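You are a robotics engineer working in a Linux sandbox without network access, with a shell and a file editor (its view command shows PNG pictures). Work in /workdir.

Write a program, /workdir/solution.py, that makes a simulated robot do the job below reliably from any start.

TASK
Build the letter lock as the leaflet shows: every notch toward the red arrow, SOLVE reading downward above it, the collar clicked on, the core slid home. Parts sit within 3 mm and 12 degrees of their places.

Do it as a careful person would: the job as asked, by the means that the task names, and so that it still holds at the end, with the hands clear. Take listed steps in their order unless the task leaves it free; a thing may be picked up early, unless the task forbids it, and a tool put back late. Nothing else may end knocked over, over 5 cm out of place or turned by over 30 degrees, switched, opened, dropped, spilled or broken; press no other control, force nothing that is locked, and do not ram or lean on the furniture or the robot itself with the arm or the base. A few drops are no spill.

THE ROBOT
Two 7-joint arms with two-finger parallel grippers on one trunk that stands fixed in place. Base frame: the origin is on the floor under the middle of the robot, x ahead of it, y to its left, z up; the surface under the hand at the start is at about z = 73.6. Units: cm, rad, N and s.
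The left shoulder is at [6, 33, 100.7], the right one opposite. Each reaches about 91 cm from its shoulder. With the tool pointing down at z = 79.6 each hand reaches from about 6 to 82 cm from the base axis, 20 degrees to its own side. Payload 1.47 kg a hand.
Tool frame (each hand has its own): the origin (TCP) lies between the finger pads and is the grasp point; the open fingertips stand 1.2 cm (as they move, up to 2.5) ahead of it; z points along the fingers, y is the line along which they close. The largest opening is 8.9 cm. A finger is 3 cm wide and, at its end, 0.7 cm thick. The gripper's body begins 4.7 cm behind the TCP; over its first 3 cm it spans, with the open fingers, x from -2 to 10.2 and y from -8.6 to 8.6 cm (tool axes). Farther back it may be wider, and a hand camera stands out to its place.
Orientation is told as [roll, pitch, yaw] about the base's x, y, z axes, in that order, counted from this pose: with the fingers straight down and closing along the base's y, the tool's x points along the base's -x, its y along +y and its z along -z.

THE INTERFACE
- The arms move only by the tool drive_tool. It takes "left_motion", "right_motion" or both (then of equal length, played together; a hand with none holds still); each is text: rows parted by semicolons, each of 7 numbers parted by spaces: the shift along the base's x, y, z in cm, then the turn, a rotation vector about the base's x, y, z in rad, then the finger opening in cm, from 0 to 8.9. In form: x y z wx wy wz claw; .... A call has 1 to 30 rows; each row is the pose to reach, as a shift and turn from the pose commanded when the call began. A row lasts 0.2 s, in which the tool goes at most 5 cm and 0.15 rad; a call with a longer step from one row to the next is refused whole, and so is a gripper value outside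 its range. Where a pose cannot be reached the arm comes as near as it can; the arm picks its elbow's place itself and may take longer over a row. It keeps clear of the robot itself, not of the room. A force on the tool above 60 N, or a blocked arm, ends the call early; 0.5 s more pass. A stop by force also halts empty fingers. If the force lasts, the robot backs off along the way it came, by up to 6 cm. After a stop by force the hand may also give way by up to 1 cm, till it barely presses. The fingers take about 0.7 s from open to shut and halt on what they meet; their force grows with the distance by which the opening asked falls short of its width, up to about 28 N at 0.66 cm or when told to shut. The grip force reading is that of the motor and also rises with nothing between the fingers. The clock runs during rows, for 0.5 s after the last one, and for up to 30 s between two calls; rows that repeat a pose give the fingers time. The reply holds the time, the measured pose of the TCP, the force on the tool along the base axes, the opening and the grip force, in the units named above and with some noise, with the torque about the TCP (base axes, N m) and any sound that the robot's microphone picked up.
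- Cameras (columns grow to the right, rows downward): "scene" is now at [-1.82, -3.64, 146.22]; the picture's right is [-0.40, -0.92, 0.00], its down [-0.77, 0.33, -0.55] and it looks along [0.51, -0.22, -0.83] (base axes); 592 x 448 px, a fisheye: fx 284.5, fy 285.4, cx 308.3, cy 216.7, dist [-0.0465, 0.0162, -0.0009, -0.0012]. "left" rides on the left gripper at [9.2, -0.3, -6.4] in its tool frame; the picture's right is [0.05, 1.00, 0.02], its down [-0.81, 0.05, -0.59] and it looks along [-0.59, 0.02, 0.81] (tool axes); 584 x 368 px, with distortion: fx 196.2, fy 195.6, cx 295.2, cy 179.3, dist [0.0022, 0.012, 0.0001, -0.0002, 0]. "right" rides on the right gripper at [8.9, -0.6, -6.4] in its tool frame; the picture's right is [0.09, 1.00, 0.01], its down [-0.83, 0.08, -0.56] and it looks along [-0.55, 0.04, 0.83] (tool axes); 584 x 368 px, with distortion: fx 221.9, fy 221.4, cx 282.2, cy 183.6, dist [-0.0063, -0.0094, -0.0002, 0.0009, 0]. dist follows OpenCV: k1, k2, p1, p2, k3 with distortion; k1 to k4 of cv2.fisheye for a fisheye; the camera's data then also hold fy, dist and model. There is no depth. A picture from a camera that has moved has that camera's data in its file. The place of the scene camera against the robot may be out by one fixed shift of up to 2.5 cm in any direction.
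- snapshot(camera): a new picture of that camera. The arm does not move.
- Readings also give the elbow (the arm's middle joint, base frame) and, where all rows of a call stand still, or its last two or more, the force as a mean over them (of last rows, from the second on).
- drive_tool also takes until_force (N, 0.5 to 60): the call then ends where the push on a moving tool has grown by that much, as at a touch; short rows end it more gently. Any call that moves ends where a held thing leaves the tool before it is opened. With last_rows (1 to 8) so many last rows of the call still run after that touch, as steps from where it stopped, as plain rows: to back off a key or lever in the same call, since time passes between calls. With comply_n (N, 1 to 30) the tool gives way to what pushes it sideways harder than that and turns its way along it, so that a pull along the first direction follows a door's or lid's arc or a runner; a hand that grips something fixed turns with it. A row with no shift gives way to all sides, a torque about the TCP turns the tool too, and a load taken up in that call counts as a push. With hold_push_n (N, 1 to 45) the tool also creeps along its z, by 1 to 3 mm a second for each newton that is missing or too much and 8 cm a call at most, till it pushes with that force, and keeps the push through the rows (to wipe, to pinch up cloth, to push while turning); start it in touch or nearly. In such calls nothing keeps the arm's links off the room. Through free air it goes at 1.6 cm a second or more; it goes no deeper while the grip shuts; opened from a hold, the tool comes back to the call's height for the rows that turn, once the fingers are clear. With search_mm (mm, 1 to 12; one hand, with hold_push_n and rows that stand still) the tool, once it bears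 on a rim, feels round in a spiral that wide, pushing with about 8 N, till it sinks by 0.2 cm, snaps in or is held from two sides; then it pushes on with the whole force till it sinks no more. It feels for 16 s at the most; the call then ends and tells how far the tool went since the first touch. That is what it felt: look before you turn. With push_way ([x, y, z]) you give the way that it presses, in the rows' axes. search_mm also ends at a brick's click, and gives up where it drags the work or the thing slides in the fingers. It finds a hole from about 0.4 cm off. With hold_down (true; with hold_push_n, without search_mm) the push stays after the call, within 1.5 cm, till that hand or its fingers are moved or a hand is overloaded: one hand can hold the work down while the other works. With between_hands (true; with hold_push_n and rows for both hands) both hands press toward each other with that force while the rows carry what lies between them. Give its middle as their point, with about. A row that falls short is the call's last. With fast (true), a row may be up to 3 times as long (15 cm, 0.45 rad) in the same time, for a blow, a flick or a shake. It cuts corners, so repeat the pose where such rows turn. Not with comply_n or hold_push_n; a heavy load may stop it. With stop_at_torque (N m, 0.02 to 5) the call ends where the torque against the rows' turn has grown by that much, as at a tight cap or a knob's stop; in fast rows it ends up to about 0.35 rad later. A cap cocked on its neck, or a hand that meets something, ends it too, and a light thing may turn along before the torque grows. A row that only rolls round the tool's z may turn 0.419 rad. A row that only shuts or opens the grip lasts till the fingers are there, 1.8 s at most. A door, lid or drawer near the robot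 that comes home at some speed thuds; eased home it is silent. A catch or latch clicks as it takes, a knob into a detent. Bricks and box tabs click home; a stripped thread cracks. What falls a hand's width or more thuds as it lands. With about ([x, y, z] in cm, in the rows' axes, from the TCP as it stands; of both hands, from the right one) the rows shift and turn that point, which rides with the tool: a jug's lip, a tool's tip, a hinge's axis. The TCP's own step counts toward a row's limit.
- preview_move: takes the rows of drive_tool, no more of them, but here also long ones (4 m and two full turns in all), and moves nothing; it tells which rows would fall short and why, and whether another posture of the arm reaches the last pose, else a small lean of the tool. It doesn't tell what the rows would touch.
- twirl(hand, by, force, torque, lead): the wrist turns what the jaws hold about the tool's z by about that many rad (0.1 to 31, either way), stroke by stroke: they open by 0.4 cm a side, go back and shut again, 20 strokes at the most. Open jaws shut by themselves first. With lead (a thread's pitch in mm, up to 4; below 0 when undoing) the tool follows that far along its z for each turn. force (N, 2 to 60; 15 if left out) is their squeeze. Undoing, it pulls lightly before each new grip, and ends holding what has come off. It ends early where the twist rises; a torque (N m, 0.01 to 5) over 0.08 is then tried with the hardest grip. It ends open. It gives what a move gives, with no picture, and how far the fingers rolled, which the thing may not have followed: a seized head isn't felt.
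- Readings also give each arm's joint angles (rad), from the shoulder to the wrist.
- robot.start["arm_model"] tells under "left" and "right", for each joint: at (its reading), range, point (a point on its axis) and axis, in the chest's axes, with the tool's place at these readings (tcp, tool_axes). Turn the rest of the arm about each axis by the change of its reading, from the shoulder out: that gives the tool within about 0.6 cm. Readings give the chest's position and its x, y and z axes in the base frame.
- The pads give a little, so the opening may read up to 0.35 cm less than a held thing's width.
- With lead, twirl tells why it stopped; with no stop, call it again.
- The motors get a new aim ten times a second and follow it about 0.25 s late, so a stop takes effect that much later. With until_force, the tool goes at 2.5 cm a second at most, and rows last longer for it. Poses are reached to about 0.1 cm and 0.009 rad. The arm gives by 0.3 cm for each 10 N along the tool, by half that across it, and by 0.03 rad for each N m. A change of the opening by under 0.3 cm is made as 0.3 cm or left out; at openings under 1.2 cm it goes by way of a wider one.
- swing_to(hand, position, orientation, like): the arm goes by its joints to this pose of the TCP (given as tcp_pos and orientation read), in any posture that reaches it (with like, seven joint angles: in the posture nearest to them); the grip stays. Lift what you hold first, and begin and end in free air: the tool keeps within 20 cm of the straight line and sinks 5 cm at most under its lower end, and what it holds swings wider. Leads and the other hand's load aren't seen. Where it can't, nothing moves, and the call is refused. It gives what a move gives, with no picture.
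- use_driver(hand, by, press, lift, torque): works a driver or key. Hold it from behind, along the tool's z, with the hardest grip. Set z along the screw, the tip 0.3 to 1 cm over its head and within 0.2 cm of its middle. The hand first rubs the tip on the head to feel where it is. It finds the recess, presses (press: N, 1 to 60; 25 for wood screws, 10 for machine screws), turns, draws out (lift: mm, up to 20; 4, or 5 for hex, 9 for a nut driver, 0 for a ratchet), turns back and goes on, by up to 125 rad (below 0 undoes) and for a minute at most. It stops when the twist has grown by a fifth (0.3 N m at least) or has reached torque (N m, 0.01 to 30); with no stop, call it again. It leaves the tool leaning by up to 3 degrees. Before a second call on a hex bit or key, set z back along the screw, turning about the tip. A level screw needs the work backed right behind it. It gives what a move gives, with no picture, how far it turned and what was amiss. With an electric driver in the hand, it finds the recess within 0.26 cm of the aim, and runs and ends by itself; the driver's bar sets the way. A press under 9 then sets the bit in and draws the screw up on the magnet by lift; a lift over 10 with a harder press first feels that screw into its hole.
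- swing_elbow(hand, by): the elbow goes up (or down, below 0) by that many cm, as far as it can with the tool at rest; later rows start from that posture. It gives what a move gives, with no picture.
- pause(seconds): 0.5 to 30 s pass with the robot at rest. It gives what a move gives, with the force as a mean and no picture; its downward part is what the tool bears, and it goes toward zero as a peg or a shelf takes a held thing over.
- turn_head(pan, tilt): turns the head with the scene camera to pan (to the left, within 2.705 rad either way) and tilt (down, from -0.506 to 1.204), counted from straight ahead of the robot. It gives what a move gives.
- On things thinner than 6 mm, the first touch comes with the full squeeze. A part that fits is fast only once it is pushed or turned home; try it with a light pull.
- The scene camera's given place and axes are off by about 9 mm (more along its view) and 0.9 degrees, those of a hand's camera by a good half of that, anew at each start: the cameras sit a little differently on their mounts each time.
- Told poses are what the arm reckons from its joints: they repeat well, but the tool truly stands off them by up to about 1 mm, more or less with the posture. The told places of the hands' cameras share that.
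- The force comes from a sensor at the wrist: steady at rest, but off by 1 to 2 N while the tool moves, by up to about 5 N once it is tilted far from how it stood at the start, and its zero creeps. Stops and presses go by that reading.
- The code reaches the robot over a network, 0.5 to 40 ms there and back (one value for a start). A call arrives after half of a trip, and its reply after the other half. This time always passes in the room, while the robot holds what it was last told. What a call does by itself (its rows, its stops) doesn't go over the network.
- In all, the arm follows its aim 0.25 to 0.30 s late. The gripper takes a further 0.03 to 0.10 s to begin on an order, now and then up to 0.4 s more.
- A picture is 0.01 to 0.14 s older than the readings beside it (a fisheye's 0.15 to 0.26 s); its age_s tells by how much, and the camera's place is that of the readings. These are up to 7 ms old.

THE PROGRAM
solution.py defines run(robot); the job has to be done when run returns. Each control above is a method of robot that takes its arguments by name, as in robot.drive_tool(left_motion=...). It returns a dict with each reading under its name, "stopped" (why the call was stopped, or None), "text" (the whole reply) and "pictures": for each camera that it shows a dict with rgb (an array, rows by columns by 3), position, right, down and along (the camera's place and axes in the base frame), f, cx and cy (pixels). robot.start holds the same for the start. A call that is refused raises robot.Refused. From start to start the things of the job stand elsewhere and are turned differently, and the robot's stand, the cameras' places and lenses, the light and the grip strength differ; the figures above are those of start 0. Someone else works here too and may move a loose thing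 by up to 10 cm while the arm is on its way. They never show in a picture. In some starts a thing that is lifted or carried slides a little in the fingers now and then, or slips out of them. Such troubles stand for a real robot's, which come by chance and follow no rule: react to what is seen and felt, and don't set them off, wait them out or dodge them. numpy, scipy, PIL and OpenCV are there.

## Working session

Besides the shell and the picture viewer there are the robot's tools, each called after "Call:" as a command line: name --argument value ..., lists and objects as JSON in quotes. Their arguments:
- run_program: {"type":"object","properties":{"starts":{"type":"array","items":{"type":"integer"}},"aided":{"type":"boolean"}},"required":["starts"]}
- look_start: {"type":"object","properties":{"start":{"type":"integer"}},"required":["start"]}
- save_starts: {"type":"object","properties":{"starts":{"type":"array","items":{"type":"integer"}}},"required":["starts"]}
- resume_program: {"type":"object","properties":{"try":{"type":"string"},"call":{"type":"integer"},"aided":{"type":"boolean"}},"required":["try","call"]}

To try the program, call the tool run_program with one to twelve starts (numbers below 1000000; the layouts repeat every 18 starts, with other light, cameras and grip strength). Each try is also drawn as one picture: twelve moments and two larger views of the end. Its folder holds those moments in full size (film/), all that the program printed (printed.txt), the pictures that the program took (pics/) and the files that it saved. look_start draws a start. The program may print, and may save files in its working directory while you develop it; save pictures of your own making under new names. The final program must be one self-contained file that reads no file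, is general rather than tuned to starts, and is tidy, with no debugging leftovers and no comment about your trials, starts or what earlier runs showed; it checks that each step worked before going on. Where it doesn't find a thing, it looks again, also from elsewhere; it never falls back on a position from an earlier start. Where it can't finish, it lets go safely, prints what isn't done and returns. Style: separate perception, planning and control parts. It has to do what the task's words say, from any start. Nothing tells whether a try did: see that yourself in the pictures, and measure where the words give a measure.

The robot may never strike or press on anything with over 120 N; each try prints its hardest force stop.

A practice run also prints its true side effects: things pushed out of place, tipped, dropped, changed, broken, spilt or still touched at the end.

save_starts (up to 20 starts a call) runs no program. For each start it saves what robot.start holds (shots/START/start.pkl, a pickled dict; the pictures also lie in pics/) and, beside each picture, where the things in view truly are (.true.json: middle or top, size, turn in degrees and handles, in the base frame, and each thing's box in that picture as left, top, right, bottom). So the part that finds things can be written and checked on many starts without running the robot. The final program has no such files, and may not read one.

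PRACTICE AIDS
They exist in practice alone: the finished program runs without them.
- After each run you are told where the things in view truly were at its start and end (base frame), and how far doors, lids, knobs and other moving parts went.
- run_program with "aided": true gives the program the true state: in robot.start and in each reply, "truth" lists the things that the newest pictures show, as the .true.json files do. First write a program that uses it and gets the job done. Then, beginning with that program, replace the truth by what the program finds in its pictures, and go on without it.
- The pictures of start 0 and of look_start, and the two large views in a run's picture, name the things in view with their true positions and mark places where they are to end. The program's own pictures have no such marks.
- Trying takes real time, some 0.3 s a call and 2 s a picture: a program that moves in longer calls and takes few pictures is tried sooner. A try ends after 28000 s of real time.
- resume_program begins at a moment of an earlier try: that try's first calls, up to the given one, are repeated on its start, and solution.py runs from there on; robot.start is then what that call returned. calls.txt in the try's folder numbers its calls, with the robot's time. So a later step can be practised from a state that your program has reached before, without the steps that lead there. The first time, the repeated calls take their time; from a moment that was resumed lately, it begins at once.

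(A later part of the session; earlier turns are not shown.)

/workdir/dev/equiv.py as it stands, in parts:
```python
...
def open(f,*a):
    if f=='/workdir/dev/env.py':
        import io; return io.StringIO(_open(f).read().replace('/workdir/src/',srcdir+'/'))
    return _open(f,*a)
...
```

View /tmp/a.png

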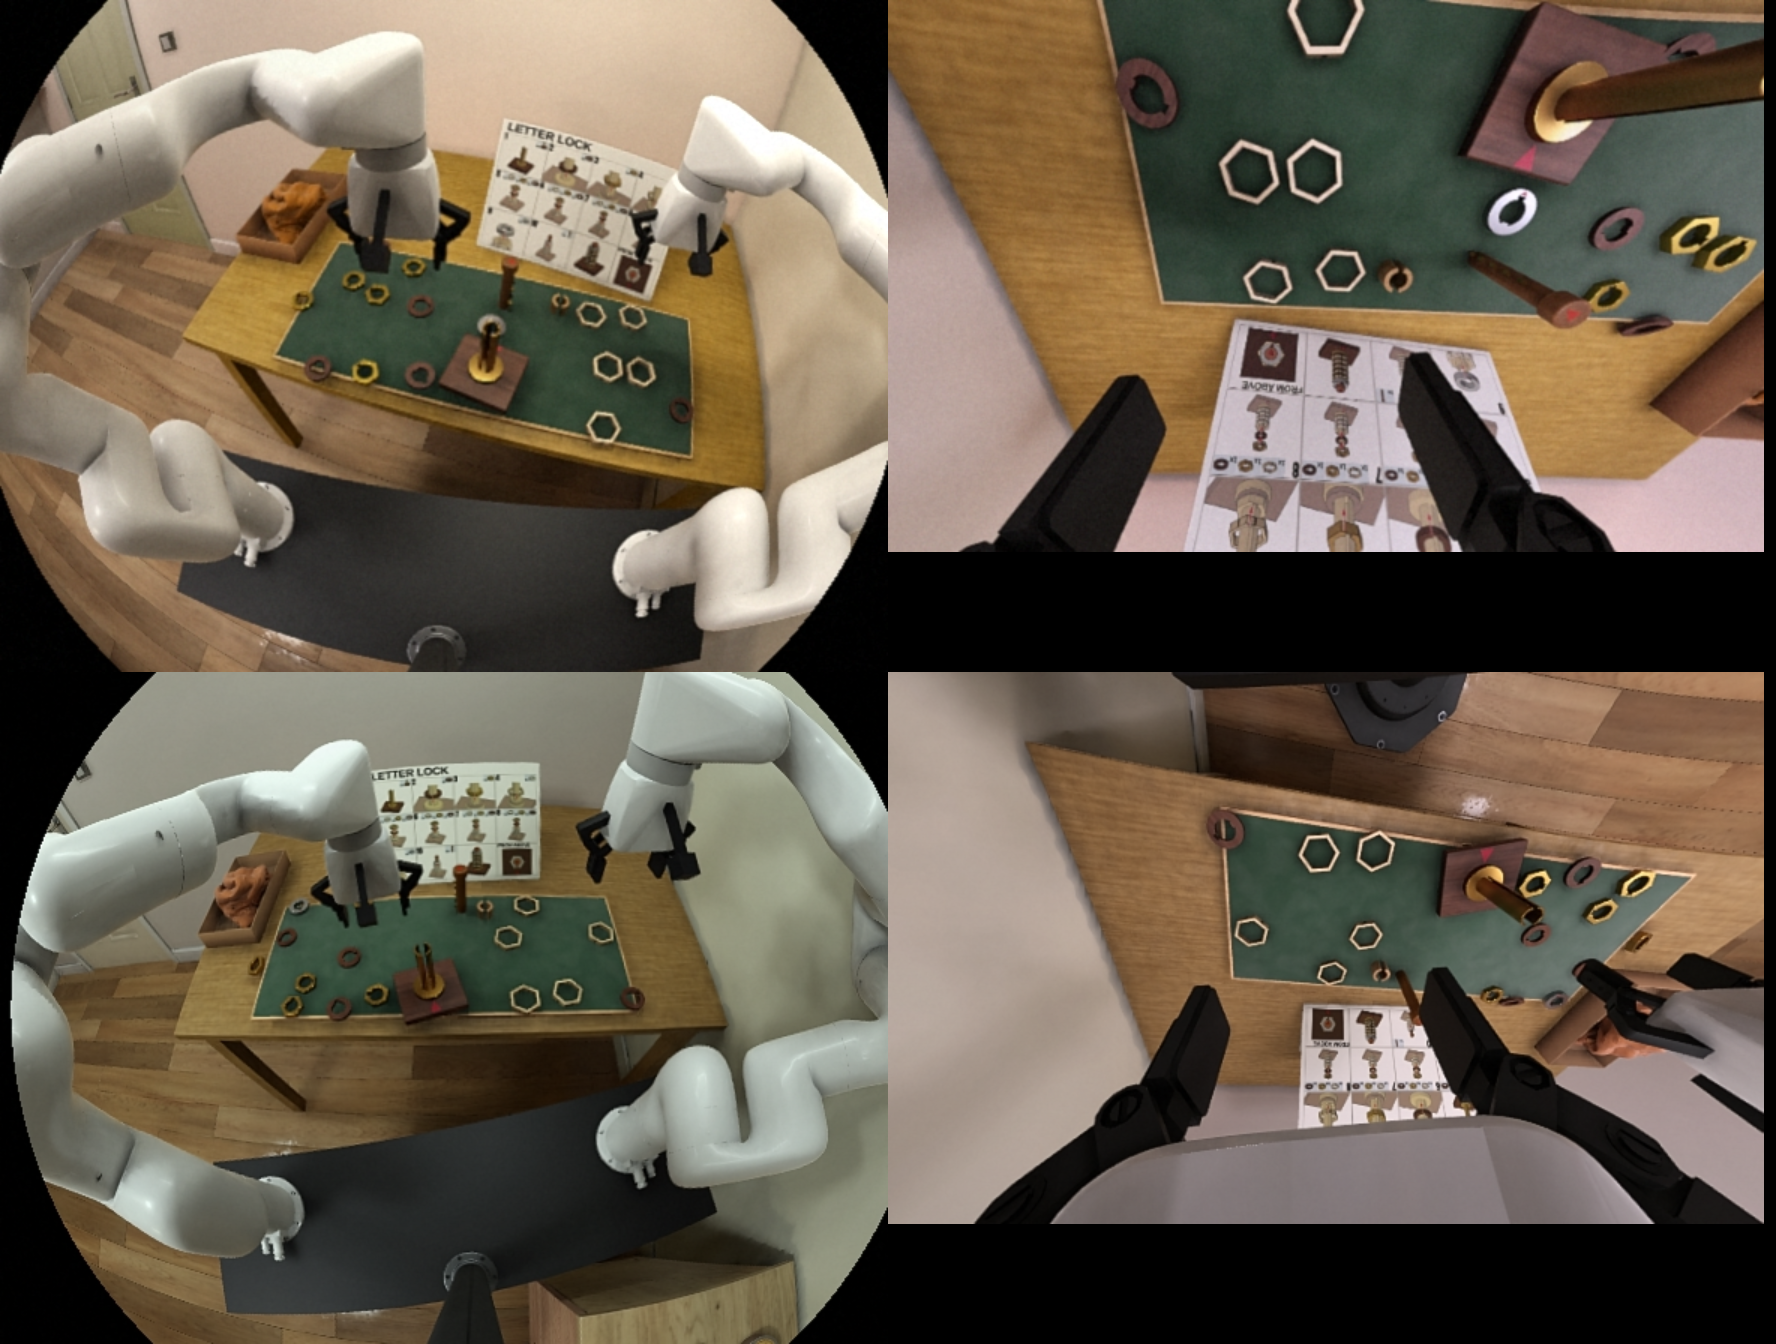

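```bash
cd /workdir && ls src bak | tail -50 && wc -l src/*
```

```text
bak:
015
016
019
022
023
024
025
025b
026
027
027pre

src:
00_head.py
10_shapes.py
20_pic.py
25_plan_view.py
27_find.py
28_letters.py
30_bench.py
40_kin.py
45_room.py
50_planner.py
60_control.py
70_job.py
   122 src/00_head.py
   145 src/10_shapes.py
   259 src/20_pic.py
   158 src/25_plan_view.py
   209 src/27_find.py
    74 src/28_letters.py
   234 src/30_bench.py
    68 src/40_kin.py
    59 src/45_room.py
   341 src/50_planner.py
   151 src/60_control.py
   306 src/70_job.py
  2126 total
```

```bash
cd /workdir && cat src/30_bench.py
```

```text
@dataclass
class Bench:
    """What is known about the things on the table."""

    board: Body
    stand: Body
    leaflet: Pose
    box: Pose
    loose: list = field(default_factory=list)
    mounted: list = field(default_factory=list)  # placed in the stand's frame

    @property
    def scale(self):
        return self.board.scale

    @property
    def lock(self):
        """The stand and everything on it."""
        return [self.stand, *(part.at(self.stand.pose @ part.pose) for part in self.mounted)]

    @property
    def lock_top(self):
        """As much of the lock as can hide the next part."""
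        return [self.stand, *self.lock[1:][-2:]]

    def lying(self, *shapes):
        return [part for part in self.loose if part.shape in shapes]

    def hiding(self, shape):
        """The things that are tall enough to hide a part of this shape."""
        return [self.stand, *(self.lying(CORE) if shape is not CORE else [])]

    def covered(self, part):
        """Whether another part lies on this one."""
        return any(other.pose.distance_to(part.pose) < (other.width + part.width) / 2
                   and other.pose.p[2] > part.pose.p[2] + 0.3 for other in self.lying(*FLAT_PARTS))

    def level_of(self, part):
        return self.stand.inward(part.pose.p)[2]

    def threaded(self, part):
        x, y, z = self.stand.inward(part.pose.p)
        return np.hypot(x, y) < POST_RADIUS and z < POST_TOP - 0.4

    def inside_base(self, part):
        """Whether the part is only a likeness in the edges of the stand's base."""
        return np.all(np.abs(self.stand.inward(part.pose.p)) < STAND.prisms[0].high - 0.2 * UP)


def find_bench(pictures):
    """Finds the fixed things, the stand and the parts, and calibrates the hand cameras on them."""
    board = find_board(pictures, ROUGH_LEVEL)
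    if not board:
        raise Trouble("the board is not to be seen")
    board, stand = calibrate([board, find_stand(pictures, board)], pictures, (8, 4, 2, 1))
    if min(support(body, pictures) for body in (board, stand)) < SEEN:
        raise Trouble("the stand is not to be seen")
    bench = Bench(board, stand, find_leaflet(pictures, board), find_box(pictures, board))
    loose = find_loose(pictures, bench)
    on_board = [part for part in loose
                if part.pose.tilt < 0.05 and abs(board.inward(part.pose.p)[2]) < 0.3]
    level = [part.at(Pose([*part.pose.p[:2], board.pose.p[2]], about_z(part.pose.yaw)))
             for part in on_board]
    bench.board, bench.stand, *level = calibrate([board, stand, *level], pictures, (1.5, 0.8))
    others = [replace(part, scale=bench.scale) for part in loose if part not in on_board]
    bench.loose = level + others
    return bench


def find_any_core(pictures, bench):
    board, stand = bench.board, bench.stand
    return (find_core(standing_hints(pictures, board), play(0.15), pictures, stand)
            or find_core(toppled_hints(pictures, board, bench.leaflet), play(0.8, 0.5, 0.1),
                         pictures, stand))


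def find_loose(pictures, bench):
    """All the parts that lie about.  The greyest round one is the collar, unless that is lost."""
    cores = [core for core in [find_any_core(pictures, bench)] if core]
    around = [bench.stand, *cores]
    parts = [part for part in find_parts(FLAT_PARTS, pictures, bench.board, around)
             if not bench.threaded(part) and not bench.inside_base(part)]
    discs = {part: greyness(part, pictures, bench.board) for part in parts if not part.shape.sides}
    complete = len(discs) + sum(not part.shape.sides for part in bench.mounted) > len(WORD)
    collar = max((part for part in discs if complete or discs[part] > -0.28),
                 key=discs.get, default=None)
    loose = [*cores, *(part for part in parts if part.shape is TUMBLER),
             *(read_ring(part, pictures, around) for part in parts if part.shape is RING)]
    for disc in discs:
        part = replace(disc, shape=COLLAR if disc is collar else SPACER)
        views = nearest(pictures, disc, 5)
        if part.shape is not disc.shape:
            part = find_again(part, views, bench.board, around)
        loose.append(read_collar(part, views) if disc is collar else part)
    return loose


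def measure_stand(pictures, bench, guess, around=()):
    """The stand near the guess, or None.  The base tells its turn best, the post its place."""
    around = [*around, *replace(bench, stand=guess).lock[1:]]
    stand = fit(guess, pictures, play(0.3, spin=0.01), around)
    stand = stand.at(refine(replace(stand, shape=POST), pictures, play(0.15), around).pose)
    note("  stand", stand.pose.p[:2], stand.pose.p[:2] - bench.stand.pose.p[:2], wrap(stand.pose.yaw - bench.stand.pose.yaw), support(stand, pictures, around))  # dev
    return stand if support(stand, pictures, around) > SEEN else None


def review_bench(pictures, bench):
    """Finds the stand and the loose parts anew."""
    moved = find_stand(pictures, bench.board)
    stack = replace(bench, stand=moved).lock[1:]
    moved = fit(moved, nearest(pictures, moved, 4), play(0.6, spin=0.1), stack)
    guess = best_of([bench.stand, moved], pictures)
    stand = measure_stand(nearest(pictures, guess, 4), bench, guess)
    if not stand:
        raise Trouble("the stand is not to be seen")
    bench.stand = stand
    bench.loose = find_loose(pictures, bench)


def check_turn(part, pictures, freedom, around=()):
    """The part turned anew if its notch, pegs or letters clearly say so, and which way up it is."""
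    if part.shape is RING:
        return read_ring(part, pictures, around, margin=0.3)
    turned = fit(orient(part, pictures, around), pictures, freedom, around)
    if merit(turned, pictures, around) > 1.03 * merit(part, pictures, around):
        part = turned
    return read_collar(part, pictures) if part.shape is COLLAR else part


def measure_loose(part, views, bench):
    """A loose part in the newest view, with a ring's letters read from all; None if it is gone.

    One view tells a slope poorly, so that is kept close to what is known.
    """
    pictures, around = views[-1:], bench.hiding(part.shape)
    seen = fit(part, pictures, loose_play(part, tilt=0.03), around)
    if part.shape is not CORE and support(seen, pictures, around) < SURE:
        seen = find_again(seen, pictures, bench.board, around)
    freedom = loose_play(seen, tilt=0.03)
    seen = check_turn(seen, views if part.shape is RING else pictures, freedom, around)
    note("  seen", (part.pose.inverse() @ seen.pose).twist, support(seen, pictures, around))  # dev
    show(views[-1], [seen], around)  # dev
    return seen if support(seen, pictures, around) > SEEN else None


def measure_held(part, tool, picture, bench):
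    """The part in the fingers, where it may have slid, tipped or turned; None if it is gone."""
    pictures, around, freedom = [picture], bench.lock_top, play(0.25, 0.2, 0.04, 0.06)
    seen = fit(part, pictures, freedom, around)
    if support(seen, pictures, around) < (SEEN if part.shape is CORE else SURE):
        pads = tool @ Pose([0, 0, 1.7])
        slips = [pads @ Pose([x, 0, z], turn([0, tip, 0])) @ pads.inverse()
                 for x, z in ((0, 0), (0.6, 0), (-0.6, 0), (0, 0.6))
                 for tip in np.linspace(-0.42, 0.42, 13)]
        fits = [fit(part.at(slip @ part.pose), pictures, freedom, around) for slip in slips]
        seen = fit(best_of(fits, pictures, around), pictures, freedom, around)
    seen = check_turn(seen, pictures, freedom, around)
    note("  held", (part.pose.inverse() @ seen.pose).twist, support(seen, pictures, around))  # dev
    show(picture, [seen])  # dev
    return seen if support(seen, pictures, around) > 0.7 * SEEN else None


def measure_threaded(part, slide, pictures, bench, dropped):
    """A part on the post, at its seat or caught up to slide above it; None if it does not show.

    One that was dropped may also hang askew, and has to show more clearly.
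    """
    around, freedom = bench.lock_top, play(0.1, 0.15, 0.02, 0.12)
    guesses = [part.pose.raised(height) for height in np.arange(0.4, slide + 0.3, 0.4)]
    guesses += [part.pose.spun(spin) for spin in (-0.4, -0.2, 0.2, 0.4) if part.shape.sides]
    seen = fit(part, pictures, freedom, around)
    rivals = [seen, *(fit(part.at(pose), pictures, freedom, around) for pose in guesses)]
    if dropped and support(seen, pictures, around) < SURE:
        rivals.append(fit_askew(part, pictures, bench))
    rival = best_of(rivals, pictures, around)
    note("  placed", (part.pose.inverse() @ seen.pose).twist, support(seen, pictures, around), support(rival, pictures, around), (part.pose.inverse() @ rival.pose).twist)  # dev
    if support(rival, pictures, around) > support(seen, pictures, around) + 0.08:
        seen = check_turn(rival, pictures, freedom, around)
    show(pictures[0], [seen, *around])  # dev
    least = 0.9 * SURE if dropped else 0.5 * SEEN
    return seen if support(seen, pictures, around) > least else None


def fit_askew(part, pictures, bench):
    """Fits a part that fell onto the post: it lies aslant on its seat or on top, or hangs there."""
    around, freedom, top = bench.lock_top, play(0.4, 0.4, 0.15, 0.15), bench.stand.top
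    rests = [(part.top, 0.0, 0.3, 0.0), (top + 0.4 * UP, 0.0, 0.15, 0.8),
             (top, 0.0, 0.55, 1.2), (top, 0.0, 1.05, 1.8), (top, 1.2, 1.35, 2.0)]
    ways = bench.stand.pose.yaw + np.arange(12) * SIXTH / 2
    spins = np.arange(3) * SIXTH / 3 if part.shape.sides else [0]
    fits = []
    for (pivot, out, tilt, slid), way, spin in product(rests, ways, spins):
        rest = Pose(pivot + out * heading(way), about_z(way) @ turn([0, tilt, 0]))
        guess = (rest @ Pose([slid, 0, -part.height / 2])).spun(spin)
        fits.append(search(part.at(guess), pictures, freedom, around))
    return fit(best_of(fits, pictures, around), pictures, freedom, around)


# ======================================================================================
# Planning
# ======================================================================================

@dataclass
class Step:
    """One part's place: the height of its underside on the stand, and its turn from the arrow."""

    name: str
    shape: Shape
    level: float
    spin: float = 0.0

    def pose(self, stand, level):
        return stand.pose @ Pose(level * stand.scale * UP, about_z(self.spin))

    def part(self, stand):
        return Body(self.shape, self.pose(stand, self.level), stand.scale)

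    def is_met_by(self, part, stand):
        """A ring has to face the arrow closely, since it holds its tumbler's notch in line."""
        off = self.pose(stand, self.level).inverse() @ part.pose
        leeway = 0.07 if self.shape is RING else 0.2
        return off.p[2] < 0.4 and off.tilt < 0.08 and abs(off.yaw) < leeway


def leaflet_steps():
    steps = []
    for layer, letter in enumerate(reversed(WORD)):
        level, spin = FLANGE_TOP + layer * LAYER, -SIXTH * list(GLYPHS).index(letter)
        steps += [Step(f"spacer {layer + 1}", SPACER, level),
                  Step(f"tumbler {layer + 1}", TUMBLER, level + SPACER.height),
                  Step(f"ring {letter}", RING, level + SPACER.height, spin)]
    return [*steps, Step("collar", COLLAR, COLLAR_LEVEL), Step("core", CORE, FLANGE_TOP)]
```

```bash
cd /workdir && cat src/70_job.py
```

```text
# ======================================================================================
# The job
# ======================================================================================

TRIES = 14
SHIFTS = [(0.05 * x, 0.08 * y, 0)
          for x, y in ((2, 0), (-2, 0), (-1, -1), (1, 1), (-1, 1), (1, -1), (0, 0),
                       (-4, 0), (4, 0), (-3, -1), (-3, 1), (3, 1), (3, -1))]
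SPINS = (0.0, 0.04, -0.04, 0.0, 0.08, -0.08)


class Job:
    """Works through the leaflet.  After any trouble it looks over the table again and goes on."""

    def __init__(self, robot):
        self.rig, self.steps = Rig(robot), leaflet_steps()
        self.arms = self.rig.arms
        self.bench = self.planner = None
        self.post_views, self.clicked = [], False
        self.twists = cycle((0.0, 0.3, -0.3))

    @property
    def to_do(self):
        return self.steps[len(self.bench.mounted) if self.bench else 0:]

    def go(self, arm, goal):
        self.park(self.arms[OTHER[arm.hand]])
        arm.travel(self.planner.route(arm.hand, goal))

    def park(self, arm):
        rest = rest_leg(arm, self.bench.board)[0]
        if arm.aim.distance_to(rest) > 4:
            arm.travel(self.planner.route(arm.hand, rest))

    def spot_board(self):
        """The board, roughly, as the head's camera shows it."""
        for arm in self.arms.values():
            arm.swing(*rest_leg(arm))
        for pan in (0.0, -0.6, 0.6, 0.0):
            board = find_board([self.rig.look("scene")], ROUGH_LEVEL)
            if board:
                return board
            self.rig.call("turn_head", pan=pan, tilt=1.0)
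        raise Trouble("the board is not to be seen")

    def survey(self):
        """Looks over the whole table with both hands, each time from other places."""
        board = self.bench.board if self.bench else self.spot_board()
        twist, pictures = next(self.twists), []
        for arm in self.arms.values() if self.bench else ():
            self.park(arm)
        for arm in self.arms.values():
            for leg in survey_legs(arm, board, twist):
                arm.swing(*leg)
                pictures.append(self.rig.look(arm.hand))
        if self.bench:
            review_bench(pictures, self.bench)
        else:
            self.bench = find_bench(pictures)
            self.planner = Planner(self.arms, self.bench)
        post_top = Body(SPACER, Pose(self.bench.stand.top), self.bench.scale)
        self.post_views = nearest(pictures, post_top, 2)
        note("survey", len(self.bench.loose), "of", len(self.to_do), self.bench.stand.pose.p, self.bench.scale)  # dev

    def missing(self, shape):
        parts = self.bench.loose + [arm.load for arm in self.arms.values() if arm.load]
        return (sum(step.shape is shape for step in self.to_do)
                > sum(part.shape is shape for part in parts))

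    def take_stock(self):
        """Finds out where everything is, and frees the hands."""
        for _ in range(2):
            self.survey()
            step = self.to_do[0]
            for arm in self.arms.values():
                if arm.load:
                    self.lay_down(arm, step)
            if self.missing(step.shape):
                self.look_on_post(step)
            if not any(self.missing(step.shape) for step in self.to_do):
                return

    def look_on_post(self, step):
        """A part that has left the fingers may have landed on the post."""
        pick = self.planner.post_view(step)
        arm = self.arms[pick.hand]
        self.go(arm, pick.tool)
        self.check_seat(arm, step, POST_TOP, dropped=True)

    def fetch(self, step):
        """Takes a part for the step, after a close look at it."""
        views = []
        for _ in range(8):
            pick = self.planner.next_pick(step)
            arm, part, planned = self.arms[pick.hand], pick.part, replace(pick.part)
            note(step.name, pick.hand, part.shape.name, part.pose.p, "tilt", part.pose.tilt, "grip", tool_angles(pick.held_by.R)[:2], pick.spread)  # dev
            arm.set_opening(pick.opening)
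            self.go(arm, pick.hover)
            views.append(self.rig.look(arm.hand))
            seen = measure_loose(part, views, self.bench)
            if not seen:
                self.planner.tried.append(pick)
                raise Trouble(f"the {part.shape.name} is no longer where it was")
            part.pose, part.upside_down = seen.pose, seen.upside_down
            if (seen.pose.angle_to(planned.pose) < 0.15 and seen.upside_down == planned.upside_down
                    and seen.pose.distance_to(planned.pose) < 0.5
                    and self.planner.can_pick(pick, 0.0)):
                break
        else:
            raise Trouble(f"the {step.shape.name} looks different each time")
        self.planner.tried.append(pick)
        arm.move(pick.tool.shifted(0.5 * (pick.hover.p - pick.tool.p)))
        arm.move(pick.tool, step=0.4, limit=TOUCH)
        arm.grasp(part)
        self.bench.loose.remove(part)
        lift = 2.0
        if self.bench.threaded(part):
            lift += self.bench.stand.top[2] - part.outward(part.shape.points)[:, 2].min()
        arm.move(pick.tool.raised(lift), step=0.5, limit=BUMP)
        if part.shape is RING:
            self.see_load(arm, self.rig.look(arm.hand))
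        return arm

    def lay_down(self, arm, step=None):
        """Sets the load on a free spot of the board; one that topples over has to be found anew."""
        as_it_is = replace(arm.grip, part=replace(arm.held, upside_down=False))
        stop = self.planner.stopover(arm.grip, step) or self.planner.stopover(as_it_is)
        if not stop:
            raise Trouble(f"there is no place to lay the {arm.load.shape.name} down")
        note(" lay down", stop.part.pose.p, "FLIP" * int(stop.turns_over), tool_angles(stop.tool.R))  # dev
        self.go(arm, stop.tool.raised(HOVER))
        topples = stop.turns_over
        if not topples and self.see_load(arm, self.rig.look(arm.hand)):
            place = Pose(stop.part.pose.p, about_z(arm.held.pose.yaw))
            stop = replace(arm.grip, part=arm.held.at(place))
        arm.move(stop.tool.raised(1.5), step=0.5, limit=BUMP)
        arm.press_down(1.5 if topples else 2.5, TOUCH, 0.15)
        arm.set_opening(WIDE_OPEN if topples else stop.opening)
        if not topples:
            self.bench.loose.append(stop.part)
        arm.move(arm.aim.shifted(stop.hover.p - stop.tool.p), step=0.7)

    def see_load(self, arm, picture):
        seen = measure_held(arm.held, arm.pose, picture, self.bench)
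        if seen:
            arm.load = seen.at(arm.pose.inverse() @ seen.pose)
        return seen

    def see_stand(self, picture, hiding):
        stand = measure_stand([picture], self.bench, self.bench.stand, [hiding])
        if not stand:
            raise Trouble("the stand is no longer where it was")
        self.bench.stand = stand

    def sight(self, arm, step):
        """Measures the load and what it goes onto in one picture; gives the pose of its seat."""
        bench, picture = self.bench, self.rig.look(arm.hand)
        if not self.see_load(arm, picture):
            raise Trouble(f"the {step.shape.name} does not show between the fingers")
        self.see_stand(picture, arm.held)
        seat = step.pose(bench.stand, step.level)
        if step.shape is RING:
            tumbler = fit(bench.lock[-1], [picture], play(0.1, 0.1, 0.002, 0.02),
                          [bench.stand, arm.held])
            note("  tumbler", (bench.lock[-1].pose.inverse() @ tumbler.pose).twist, support(tumbler, [picture], [bench.stand, arm.held]))  # dev
            seat = Pose(tumbler.pose.p, about_z(tumbler.pose.yaw + step.spin))
        show(picture, [arm.held, *bench.lock[:-1], tumbler if step.shape is RING else bench.lock[-1]])  # dev
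        return seat

    def bring_over_post(self, arm, step):
        """Tells whether the load could be brought there in a grip that is fit for mounting it."""
        for _ in range(3):
            if not self.planner.can_mount(arm.grip, step):
                break
            self.go(arm, arm.holding_at(step.pose(self.bench.stand, ABOVE_POST)))
            self.sight(arm, step)
            if arm.near(arm.holding_at(step.pose(self.bench.stand, ABOVE_POST)), 0.6, 0.1):
                return True
        return False

    def feed(self, arm, step):
        """Lowers the load as far as the hand can take it; where it catches, feels for the way."""
        scale, shifts, spins = self.bench.scale, cycle(SHIFTS), cycle(SPINS)
        mouth = (TUMBLER.height if step.shape is RING else POST_TOP - step.level) * scale
        seat = step.pose(self.bench.stand, step.level)
        arm.move(arm.holding_at(seat.raised(mouth + 0.9)), step=0.5, limit=TOUCH)
        shift, spin = np.zeros(3), 0.0
        for _ in range(TRIES):
            seat = self.sight(arm, step).shifted(shift).spun(spin)
            slide = (release_level(arm.load, arm.grip.held_by, step.level) - step.level) * scale

            def height():
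                return arm.held.pose.p[2] - seat.p[2]

            arm.move(arm.holding_at(seat.raised(min(height(), mouth + 0.4))), step=0.5)
            for stop, force, pace in ((max(mouth - 0.6, slide), TOUCH, 0.12),
                                      (slide + 0.6, 1.5 * TOUCH, 0.4),
                                      (slide or -0.3, 1.5 * TOUCH, 0.15)):
                if arm.press_down(height() - stop, force, pace):
                    break
            note(" fed" if height() < slide + 0.4 else " CAUGHT", arm.held.pose.p - seat.p, "m", mouth, "s", slide, shift[:2], spin, arm.force)  # dev
            if height() < slide + 0.4:
                return
            if height() > mouth - 0.35:
                shift = about_z(tool_angles(arm.aim.R)[0]) @ next(shifts)
            else:
                spin = next(spins)
            arm.move(arm.aim.raised(0.8), step=0.4)
        raise Trouble(f"the {step.shape.name} does not go down to its seat")

    def click_collar(self, arm):
        """Presses the collar home with both fingertips beside the post."""
        stand, axes = self.bench.stand, tool_axes(tool_angles(arm.aim.R)[0])
        arm.set_opening(2 * POST_RADIUS * stand.scale + 0.8)
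        above = Pose(stand.top + (finger_reach(arm.gap) + 0.9) * UP, axes)
        for force in (18, 34, 52, 52):
            if "snap" not in self.rig.sounds:
                arm.move(above, step=0.5)
                arm.press_down(3.0, force, 0.15)
                note(" pressed", force, arm.pose.p - above.p, arm.force)  # dev
        arm.move(above.raised(1.0), step=0.5)
        self.clicked = "snap" in self.rig.sounds

    def check_seat(self, arm, step, highest, dropped=False):
        """Counts the part on the post as mounted if it sits right, else as one to take off."""
        bench, picture = self.bench, self.rig.look(arm.hand)
        self.see_stand(picture, step.part(bench.stand))
        views = [picture, *self.post_views] if dropped else [picture]
        part = measure_threaded(step.part(bench.stand), highest - step.level, views, bench, dropped)
        if part and step.is_met_by(part, bench.stand):
            if step.shape is COLLAR:
                self.click_collar(arm)
            bench.mounted.append(part.at(bench.stand.pose.inverse() @ part.pose))
        elif part:
            note(" NOT SEATED")  # dev
            bench.loose.append(part)
        elif not dropped:
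            raise Trouble(f"the {step.shape.name} does not show on the post")

    def mount(self, arm, step):
        self.rig.sounds = ""
        self.feed(arm, step)
        self.see_stand(self.rig.look(arm.hand), arm.held)
        stand, part = self.bench.stand, arm.held
        askew = wrap(step.pose(stand, step.level).yaw - part.pose.yaw)
        if step.shape is RING and abs(askew) > 0.02:
            arm.move(arm.holding_at((arm.aim @ arm.load.pose).spun(askew).raised(0.1)))
        arm.set_opening(part.width + 1.0)
        rise = 3.5 if step.shape is CORE else max(stand.top[2] + 1.5 - part.pose.p[2], 0)
        arm.move(arm.aim.raised(rise), step=2.0)
        self.check_seat(arm, step, self.bench.level_of(part))

    def carry_out(self, step):
        """Tells whether the step could be done."""
        sure = self.bench is not None
        for _ in range(TRIES):
            try:
                if not sure:
                    self.take_stock()
                    sure = True
                    checkpoint(self)  # dev
                else:
                    arm = self.fetch(step)
                    if arm.load.shape is step.shape and self.bring_over_post(arm, step):
                        self.mount(arm, step)
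                    else:
                        sure = not arm.grip.turns_over
                        self.lay_down(arm, step)
            except (Trouble, ValueError) as trouble:
                note("TROUBLE", step.name, trouble)  # dev
                print(f"{step.name}: {trouble}")
                sure = False
            if step not in self.to_do:
                self.planner.tried.clear()
                checkpoint(self)  # dev
                return True
        return False

    def let_go(self, arm):
        """Lays the load on a free spot, or else sets it gently on whatever is below."""
        try:
            self.lay_down(arm)
        except Trouble:
            if arm.load:
                arm.press_down(arm.held.pose.p[2] - self.bench.board.pose.p[2] + 2, TOUCH, 0.4)
                arm.set_opening(WIDE_OPEN)

    def clear_hands(self):
        for arm in self.arms.values() if self.bench else ():
            try:
                if arm.load:
                    self.let_go(arm)
                self.park(arm)
            except Trouble as trouble:
                print(f"clearing the {arm.hand} hand: {trouble}")


def run(robot):
    job = Job(robot)
    restore(job)  # dev
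    for step in job.to_do:
        if not job.carry_out(step):
            break
    job.clear_hands()
    undone = [step.name for step in job.to_do] + ([] if job.clicked else ["the collar's click"])
    print("Not done: " + ", ".join(undone) if undone else "The lock is built.")
```

```bash
cd /workdir && cat src/60_control.py && ls runs | tail -60 | tr '\n' ' '
```

```text
# ======================================================================================
# Control
# ======================================================================================

TOUCH, BUMP = 4.0, 12.0


class Rig:
    """The robot, its latest readings, its cameras and what its microphone has heard."""

    def __init__(self, robot):
        self.robot, self.reading, self.sounds = robot, dict(robot.start), ""
        self.mounts = {camera: Pose() for camera in (*HANDS, "scene")}
        self.arms = {hand: Arm(self, hand) for hand in HANDS}

    def call(self, control, **arguments):
        try:
            reply = getattr(self.robot, control)(**arguments)
        except self.robot.Refused as refusal:
            raise Trouble(f"{control} was refused: {refusal}") from None
        self.reading.update(reply)
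        self.sounds += str(reply.get("heard", ""))
        record(self, control, arguments, reply)  # dev
        return reply

    def look(self, camera):
        self.call("pause", seconds=0.5)
        self.call("snapshot", camera=camera)
        return Picture(self.reading, camera, self.mounts)


class Arm:
    """One arm.  aim is the pose last commanded; load is the part it holds, in the tool's frame."""

    def __init__(self, rig, hand):
        self.rig, self.hand = rig, hand
        self.chain = Kinematics(rig.reading, hand)
        self.aim, self.opening, self.load = self.pose, WIDE_OPEN, None

    @property
    def pose(self):
        return tool_pose(self.rig.reading, self.hand)

    @property
    def joints(self):
        return np.array(self.rig.reading[f"{self.hand}_joint angles"])

    @property
    def gap(self):
        return self.rig.reading[f"{self.hand}_finger_gap"]

    @property
    def held(self):
        """The load where it now is."""
        return self.load.at(self.pose @ self.load.pose)

    @property
    def grip(self):
        return Pick(self.held, self.hand, self.load.pose.inverse())

    def holding_at(self, pose):
        """The tool's pose that brings the load to this one."""
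        return pose @ self.load.pose.inverse()

    def drive(self, path, **options):
        """Plays the poses as rows; tells why they were stopped, if they were."""
        for first in range(0, len(path), 20):
            start, poses = self.aim, path[first:first + 20]
            rows = [[*Pose(pose.p - start.p, pose.R @ start.R.T).twist, self.opening]
                    for pose in poses]
            motion = "; ".join(" ".join(f"{value:.4f}" for value in row) for row in rows)
            reply = self.rig.call("drive_tool", **{f"{self.hand}_motion": motion}, **options)
            self.aim, stopped = poses[-1], reply["stopped"]
            if stopped:
                way = unit(self.aim.p - start.p)
                self.aim = self.aim.shifted(way * (way @ (self.pose.p - self.aim.p)))
                if "measured" in stopped or not self.near(self.aim, 0.3, 0.02):
                    self.aim = self.pose
                break
        self.check_grip()
        return stopped

    def near(self, goal, distance, angle):
        return self.pose.distance_to(goal) < distance and self.pose.angle_to(goal) < angle

    def check_grip(self):
        if self.load and self.gap < self.opening + 0.2:
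            name, self.load = self.load.shape.name, None
            raise Trouble(f"the {name} is not between the fingers")

    def check_arrival(self, goal, stopped):
        arrived = self.near(goal, 0.6, 0.05)
        if not arrived:
            self.aim = self.pose
        self.check_grip()
        if not arrived:
            raise Trouble(f"the {self.hand} hand did not arrive ({stopped or 'out of reach'})")

    def move(self, goal, step=3.0, limit=None):
        """Goes straight to the goal through free air; limit is the force that ends the move."""
        options = {"until_force": limit} if limit else {}
        stopped = self.drive(stroke(self.aim, goal, step), **options)
        if stopped and "left the tool" in stopped and not self.load:  # it was only being pressed on
            stopped = self.drive(stroke(self.aim, goal, step), **options)
        self.check_arrival(goal, stopped)

    def swing(self, goal, joints):
        """Goes to the goal by the joints; by rows along the same way, if the robot refuses."""
        yaw, lean, roll = tool_angles(goal.R).tolist()
        try:
            stopped = self.rig.call("swing_to", hand=self.hand, position=goal.p.tolist(),
                                    orientation=[roll, -lean, yaw], like=joints.tolist())["stopped"]
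            self.aim = goal
        except Trouble:
            note("REFUSED", self.aim.p, tool_angles(self.aim.R), goal.p, tool_angles(goal.R), self.joints, joints)  # dev
            count = int(np.abs(joints - self.joints).sum() / 0.05) + 2
            postures = np.linspace(self.joints, joints, count)[1:]
            path = [self.chain.forward(posture)[0] for posture in postures]
            stopped = self.drive([*path, goal], until_force=BUMP)
        self.check_arrival(goal, stopped)

    def travel(self, route):
        """Follows a route, and comes down gently in case something has been put in the way."""
        for goal, joints in route:
            if joints is not None:
                self.swing(goal, joints)
            elif goal.p[2] < self.aim.p[2] - 4:
                self.move(goal, step=1.0, limit=BUMP)
            elif self.aim.distance_to(goal) + self.aim.angle_to(goal) > 0.01:
                self.move(goal)

    def press_down(self, depth, force, step):
        """Goes down until the force is met; tells whether it was."""
        path = stroke(self.aim, self.aim.raised(-depth), step)
        return depth > 0 and bool(self.drive(path, until_force=force))

    def set_opening(self, opening):
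        self.opening, self.load = float(np.clip(opening, 0, WIDE_OPEN)), None
        self.drive([self.aim] * 2)

    def grasp(self, part):
        opening = self.opening
        self.set_opening(part.width - 0.7)
        note("  gap", self.gap - part.width, "force", self.force, "grip", self.rig.reading[f"{self.hand}_gripper_force"])  # dev
        self.load = part.at(self.pose.inverse() @ part.pose)
        self.drive([self.aim])
        if abs(self.gap - part.width) > 0.3:
            self.set_opening(opening)
            raise Trouble(f"the {part.shape.name} sits askew between the fingers")


015_start8 016_start2 016_start3 016_start5 016_start9 017_start2 017_start3 017_start5 017_start9 018_start0 018_start11 018_start13 018_start4 018_start6 018_start7 019_start20 019_start21 019_start22 019_start24 020_start21 021_start21 022_start10 022_start12 022_start7 022_start9 023_start11 023_start16 023_start2 023_start5 024_start108 024_start109 024_start113 024_start115 024_start116 024_start117 024_start118 024_start120 024_start121 024_start122 024_start123 024_start125 025_start126 025_start128 025_start129 025_start133 025_start136 025_start140 030_start126 030_start209 030_start232 030_start245 030_start252 030_start275 031_start207 031_start212 031_start217 031_start249 031_start254 031_start264 031_start278 
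```

```bash
cd /workdir && grep -h "  stand" runs/0{24,25,30,31}_*/log.txt | head -3; python3 - <<'E'
import glob,re
import numpy as np
rows=[]
for f in sorted(glob.glob('/workdir/runs/0*/log.txt')):
    L=open(f).read().splitlines()
    for i,l in enumerate(L):
        if '  stand' in l and 'TROUBLE' not in l:
            try: v=float(l.split()[-1])
            except: continue
            rows.append((v,f.split('/')[-2],l,L[i+1] if i+1<len(L) else ''))
rows.sort()
print(len(rows))
for r in rows[:30]: print(r[1],r[2][:110],'|',r[3][:60])
E
```

```text
[60]   stand [47.507  6.592] [ 0.021 -0.012] -0.004 0.559
[63]   stand [47.519  6.597] [0.012 0.005] 0.000 0.544
[69]   stand [47.503  6.543] [-0.016 -0.054] 0.000 0.522
3233
031_start254 [433]   stand [45.512  1.363] [ 0.02  -0.008] 0.006 0.297 | [433] TROUBLE spacer 5 the stand is no longer where it was
031_start207 [130]   stand [38.854 -1.403] [ 0.035 -0.028] 0.011 0.310 | [135]   stand [38.798 -1.387] [-0.057  0.016] -0.003 0.480
017_start9 [350]   stand [38.801 -1.389] [-0.003 -0.007] 0.009 0.322 | [350]   tumbler [-0.045  0.03   0.095 -0.001  0.001 -0.023] 
022_start10 [399]   stand [50.828  0.455] [-0.02   0.012] -0.001 0.344 | [403]   stand [50.829  0.422] [ 0.001 -0.033] -0.004 0.487
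031_start207 [218]   stand [38.837 -1.367] [0.012 0.022] 0.002 0.344 | [222]   stand [38.792 -1.371] [-0.045 -0.004] -0.004 0.488
031_start217 [216]   stand [47.53   6.637] [-0.005  0.011] 0.009 0.344 | [221]   stand [47.504  6.54 ] [-0.026 -0.097] -0.006 0.440
031_start207 [125]   stand [38.819 -1.375] [-0.04   0.078] -0.008 0.346 | [125]   tumbler [-0.011 -0.094  0.043  0.     0.001  0.014] 
015_start1 [160]   stand [ 0.028 -0.124 -0.027] -0.000 0.347 | [160]   tumbler [ 0.018 -0.036 -0.049 -0.     0.001 -0.007] 
025_start128 [616]   stand [45.51   1.468] [0.008 0.034] 0.006 0.347 | [620]   stand [45.5    1.467] [-0.01 -0.  ] -0.005 0.397
017_start9 [430]   stand [38.71  -1.248] [0.009 0.05 ] -0.001 0.353 | [430]   tumbler [ 0.029  0.036  0.054 -0.     0.001  0.001] 
031_start264 [486]   stand [ 40.974 -15.205] [-0.011 -0.033] 0.005 0.354 | [490]   stand [ 40.961 -15.227] [-0.014 -0.022] -0.006 0.421
019_start21 [201]   stand [43.963 -4.305] [ 0.01  -0.018] -0.005 0.357 | [201]   tumbler [-0.06   0.011  0.125  0.001  0.     0.001] 
024_start125 [196]   stand [63.563 -5.706] [0.017 0.009] 0.005 0.358 | [200]   stand [63.506 -5.562] [-0.057  0.144] -0.017 0.468
024_start125 [193]   stand [63.545 -5.715] [-0.018 -0.018] 0.009 0.360 | [193]   tumbler [ 0.082 -0.013  0.161  0.     0.    -0.004] 
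030_start232 [184]   stand [42.218  1.248] [-0.03   0.027] 0.002 0.360 | [184]   tumbler [-0.003  0.063 -0.046 -0.    -0.    -0.005] 
023_start16 [431]   stand [42.106  1.281] [ 0.011 -0.007] 0.002 0.361 | [431]   tumbler [ 0.054 -0.041  0.152  0.001  0.001 -0.001] 
019_start22 [465]   stand [31.646 -1.929] [-0.063 -0.076] -0.006 0.366 | [465]   tumbler [ 0.021  0.015  0.073  0.001 -0.     0.018] 
022_start9 [259]   stand [38.811 -1.448] [-0.014 -0.007] 0.007 0.366 | [260] TRUTH letter ring [38.8 -1.4 81.1] 13.000 0
031_start217 [211]   stand [47.535  6.625] [0.034 0.114] 0.000 0.367 | [211]   tumbler [-0.005 -0.039  0.113 -0.002 -0.001 -0.005] 
031_start254 [123]   stand [45.532  1.335] [0.069 0.039] -0.000 0.367 | [123]   tumbler [-0.001 -0.041  0.097  0.     0.    -0.007] 
023_start5 [522]   stand [ 53.428 -18.481] [-0.025  0.004] 0.000 0.368 | [522]   tumbler [-0.02   0.084  0.106 -0.001 -0.     0.001] 
031_start249 [478]   stand [45.481 -9.313] [ 0.058 -0.015] -0.004 0.368 | [478]   tumbler [ 0.096 -0.104  0.007 -0.     0.001  0.004] 
031_start212 [480]   stand [43.34  -3.431] [ 0.082 -0.167] -0.001 0.369 | [480]   tumbler [-0.051 -0.035 -0.018 -0.    -0.     0.003] 
031_start212 [294]   stand [43.338 -3.372] [ 0.085 -0.08 ] -0.000 0.370 | [294]   tumbler [-0.02  -0.057  0.003 -0.    -0.001 -0.003] 
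022_start12 [252]   stand [ 41.126 -15.112] [-0.051  0.065] 0.006 0.372 | [252]   tumbler [-0.009  0.006  0.051  0.    -0.    -0.011] 
022_start9 [344]   stand [38.723 -1.221] [ 0.026 -0.003] 0.002 0.373 | [348]   stand [38.701 -1.246] [-0.022 -0.025] -0.003 0.488
019_start21 [383]   stand [43.902 -4.341] [-0.03  -0.029] -0.004 0.374 | [383]   tumbler [ 0.073 -0.028  0.045  0.001  0.     0.001] 
031_start217 [436]   stand [47.555  6.518] [0.006 0.007] 0.001 0.374 | [440]   stand [47.528  6.517] [-0.027 -0.002] -0.002 0.389
019_start20 [364]   stand [45.567  1.224] [ 0.109 -0.108] -0.001 0.375 | [364]   tumbler [-0.061 -0.149  0.011  0.     0.    -0.002] 
030_start245 [172]   stand [44.537  7.673] [-0.056  0.042] 0.015 0.376 | [172]   tumbler [-0.05   0.044  0.113  0.    -0.    -0.001] 
```

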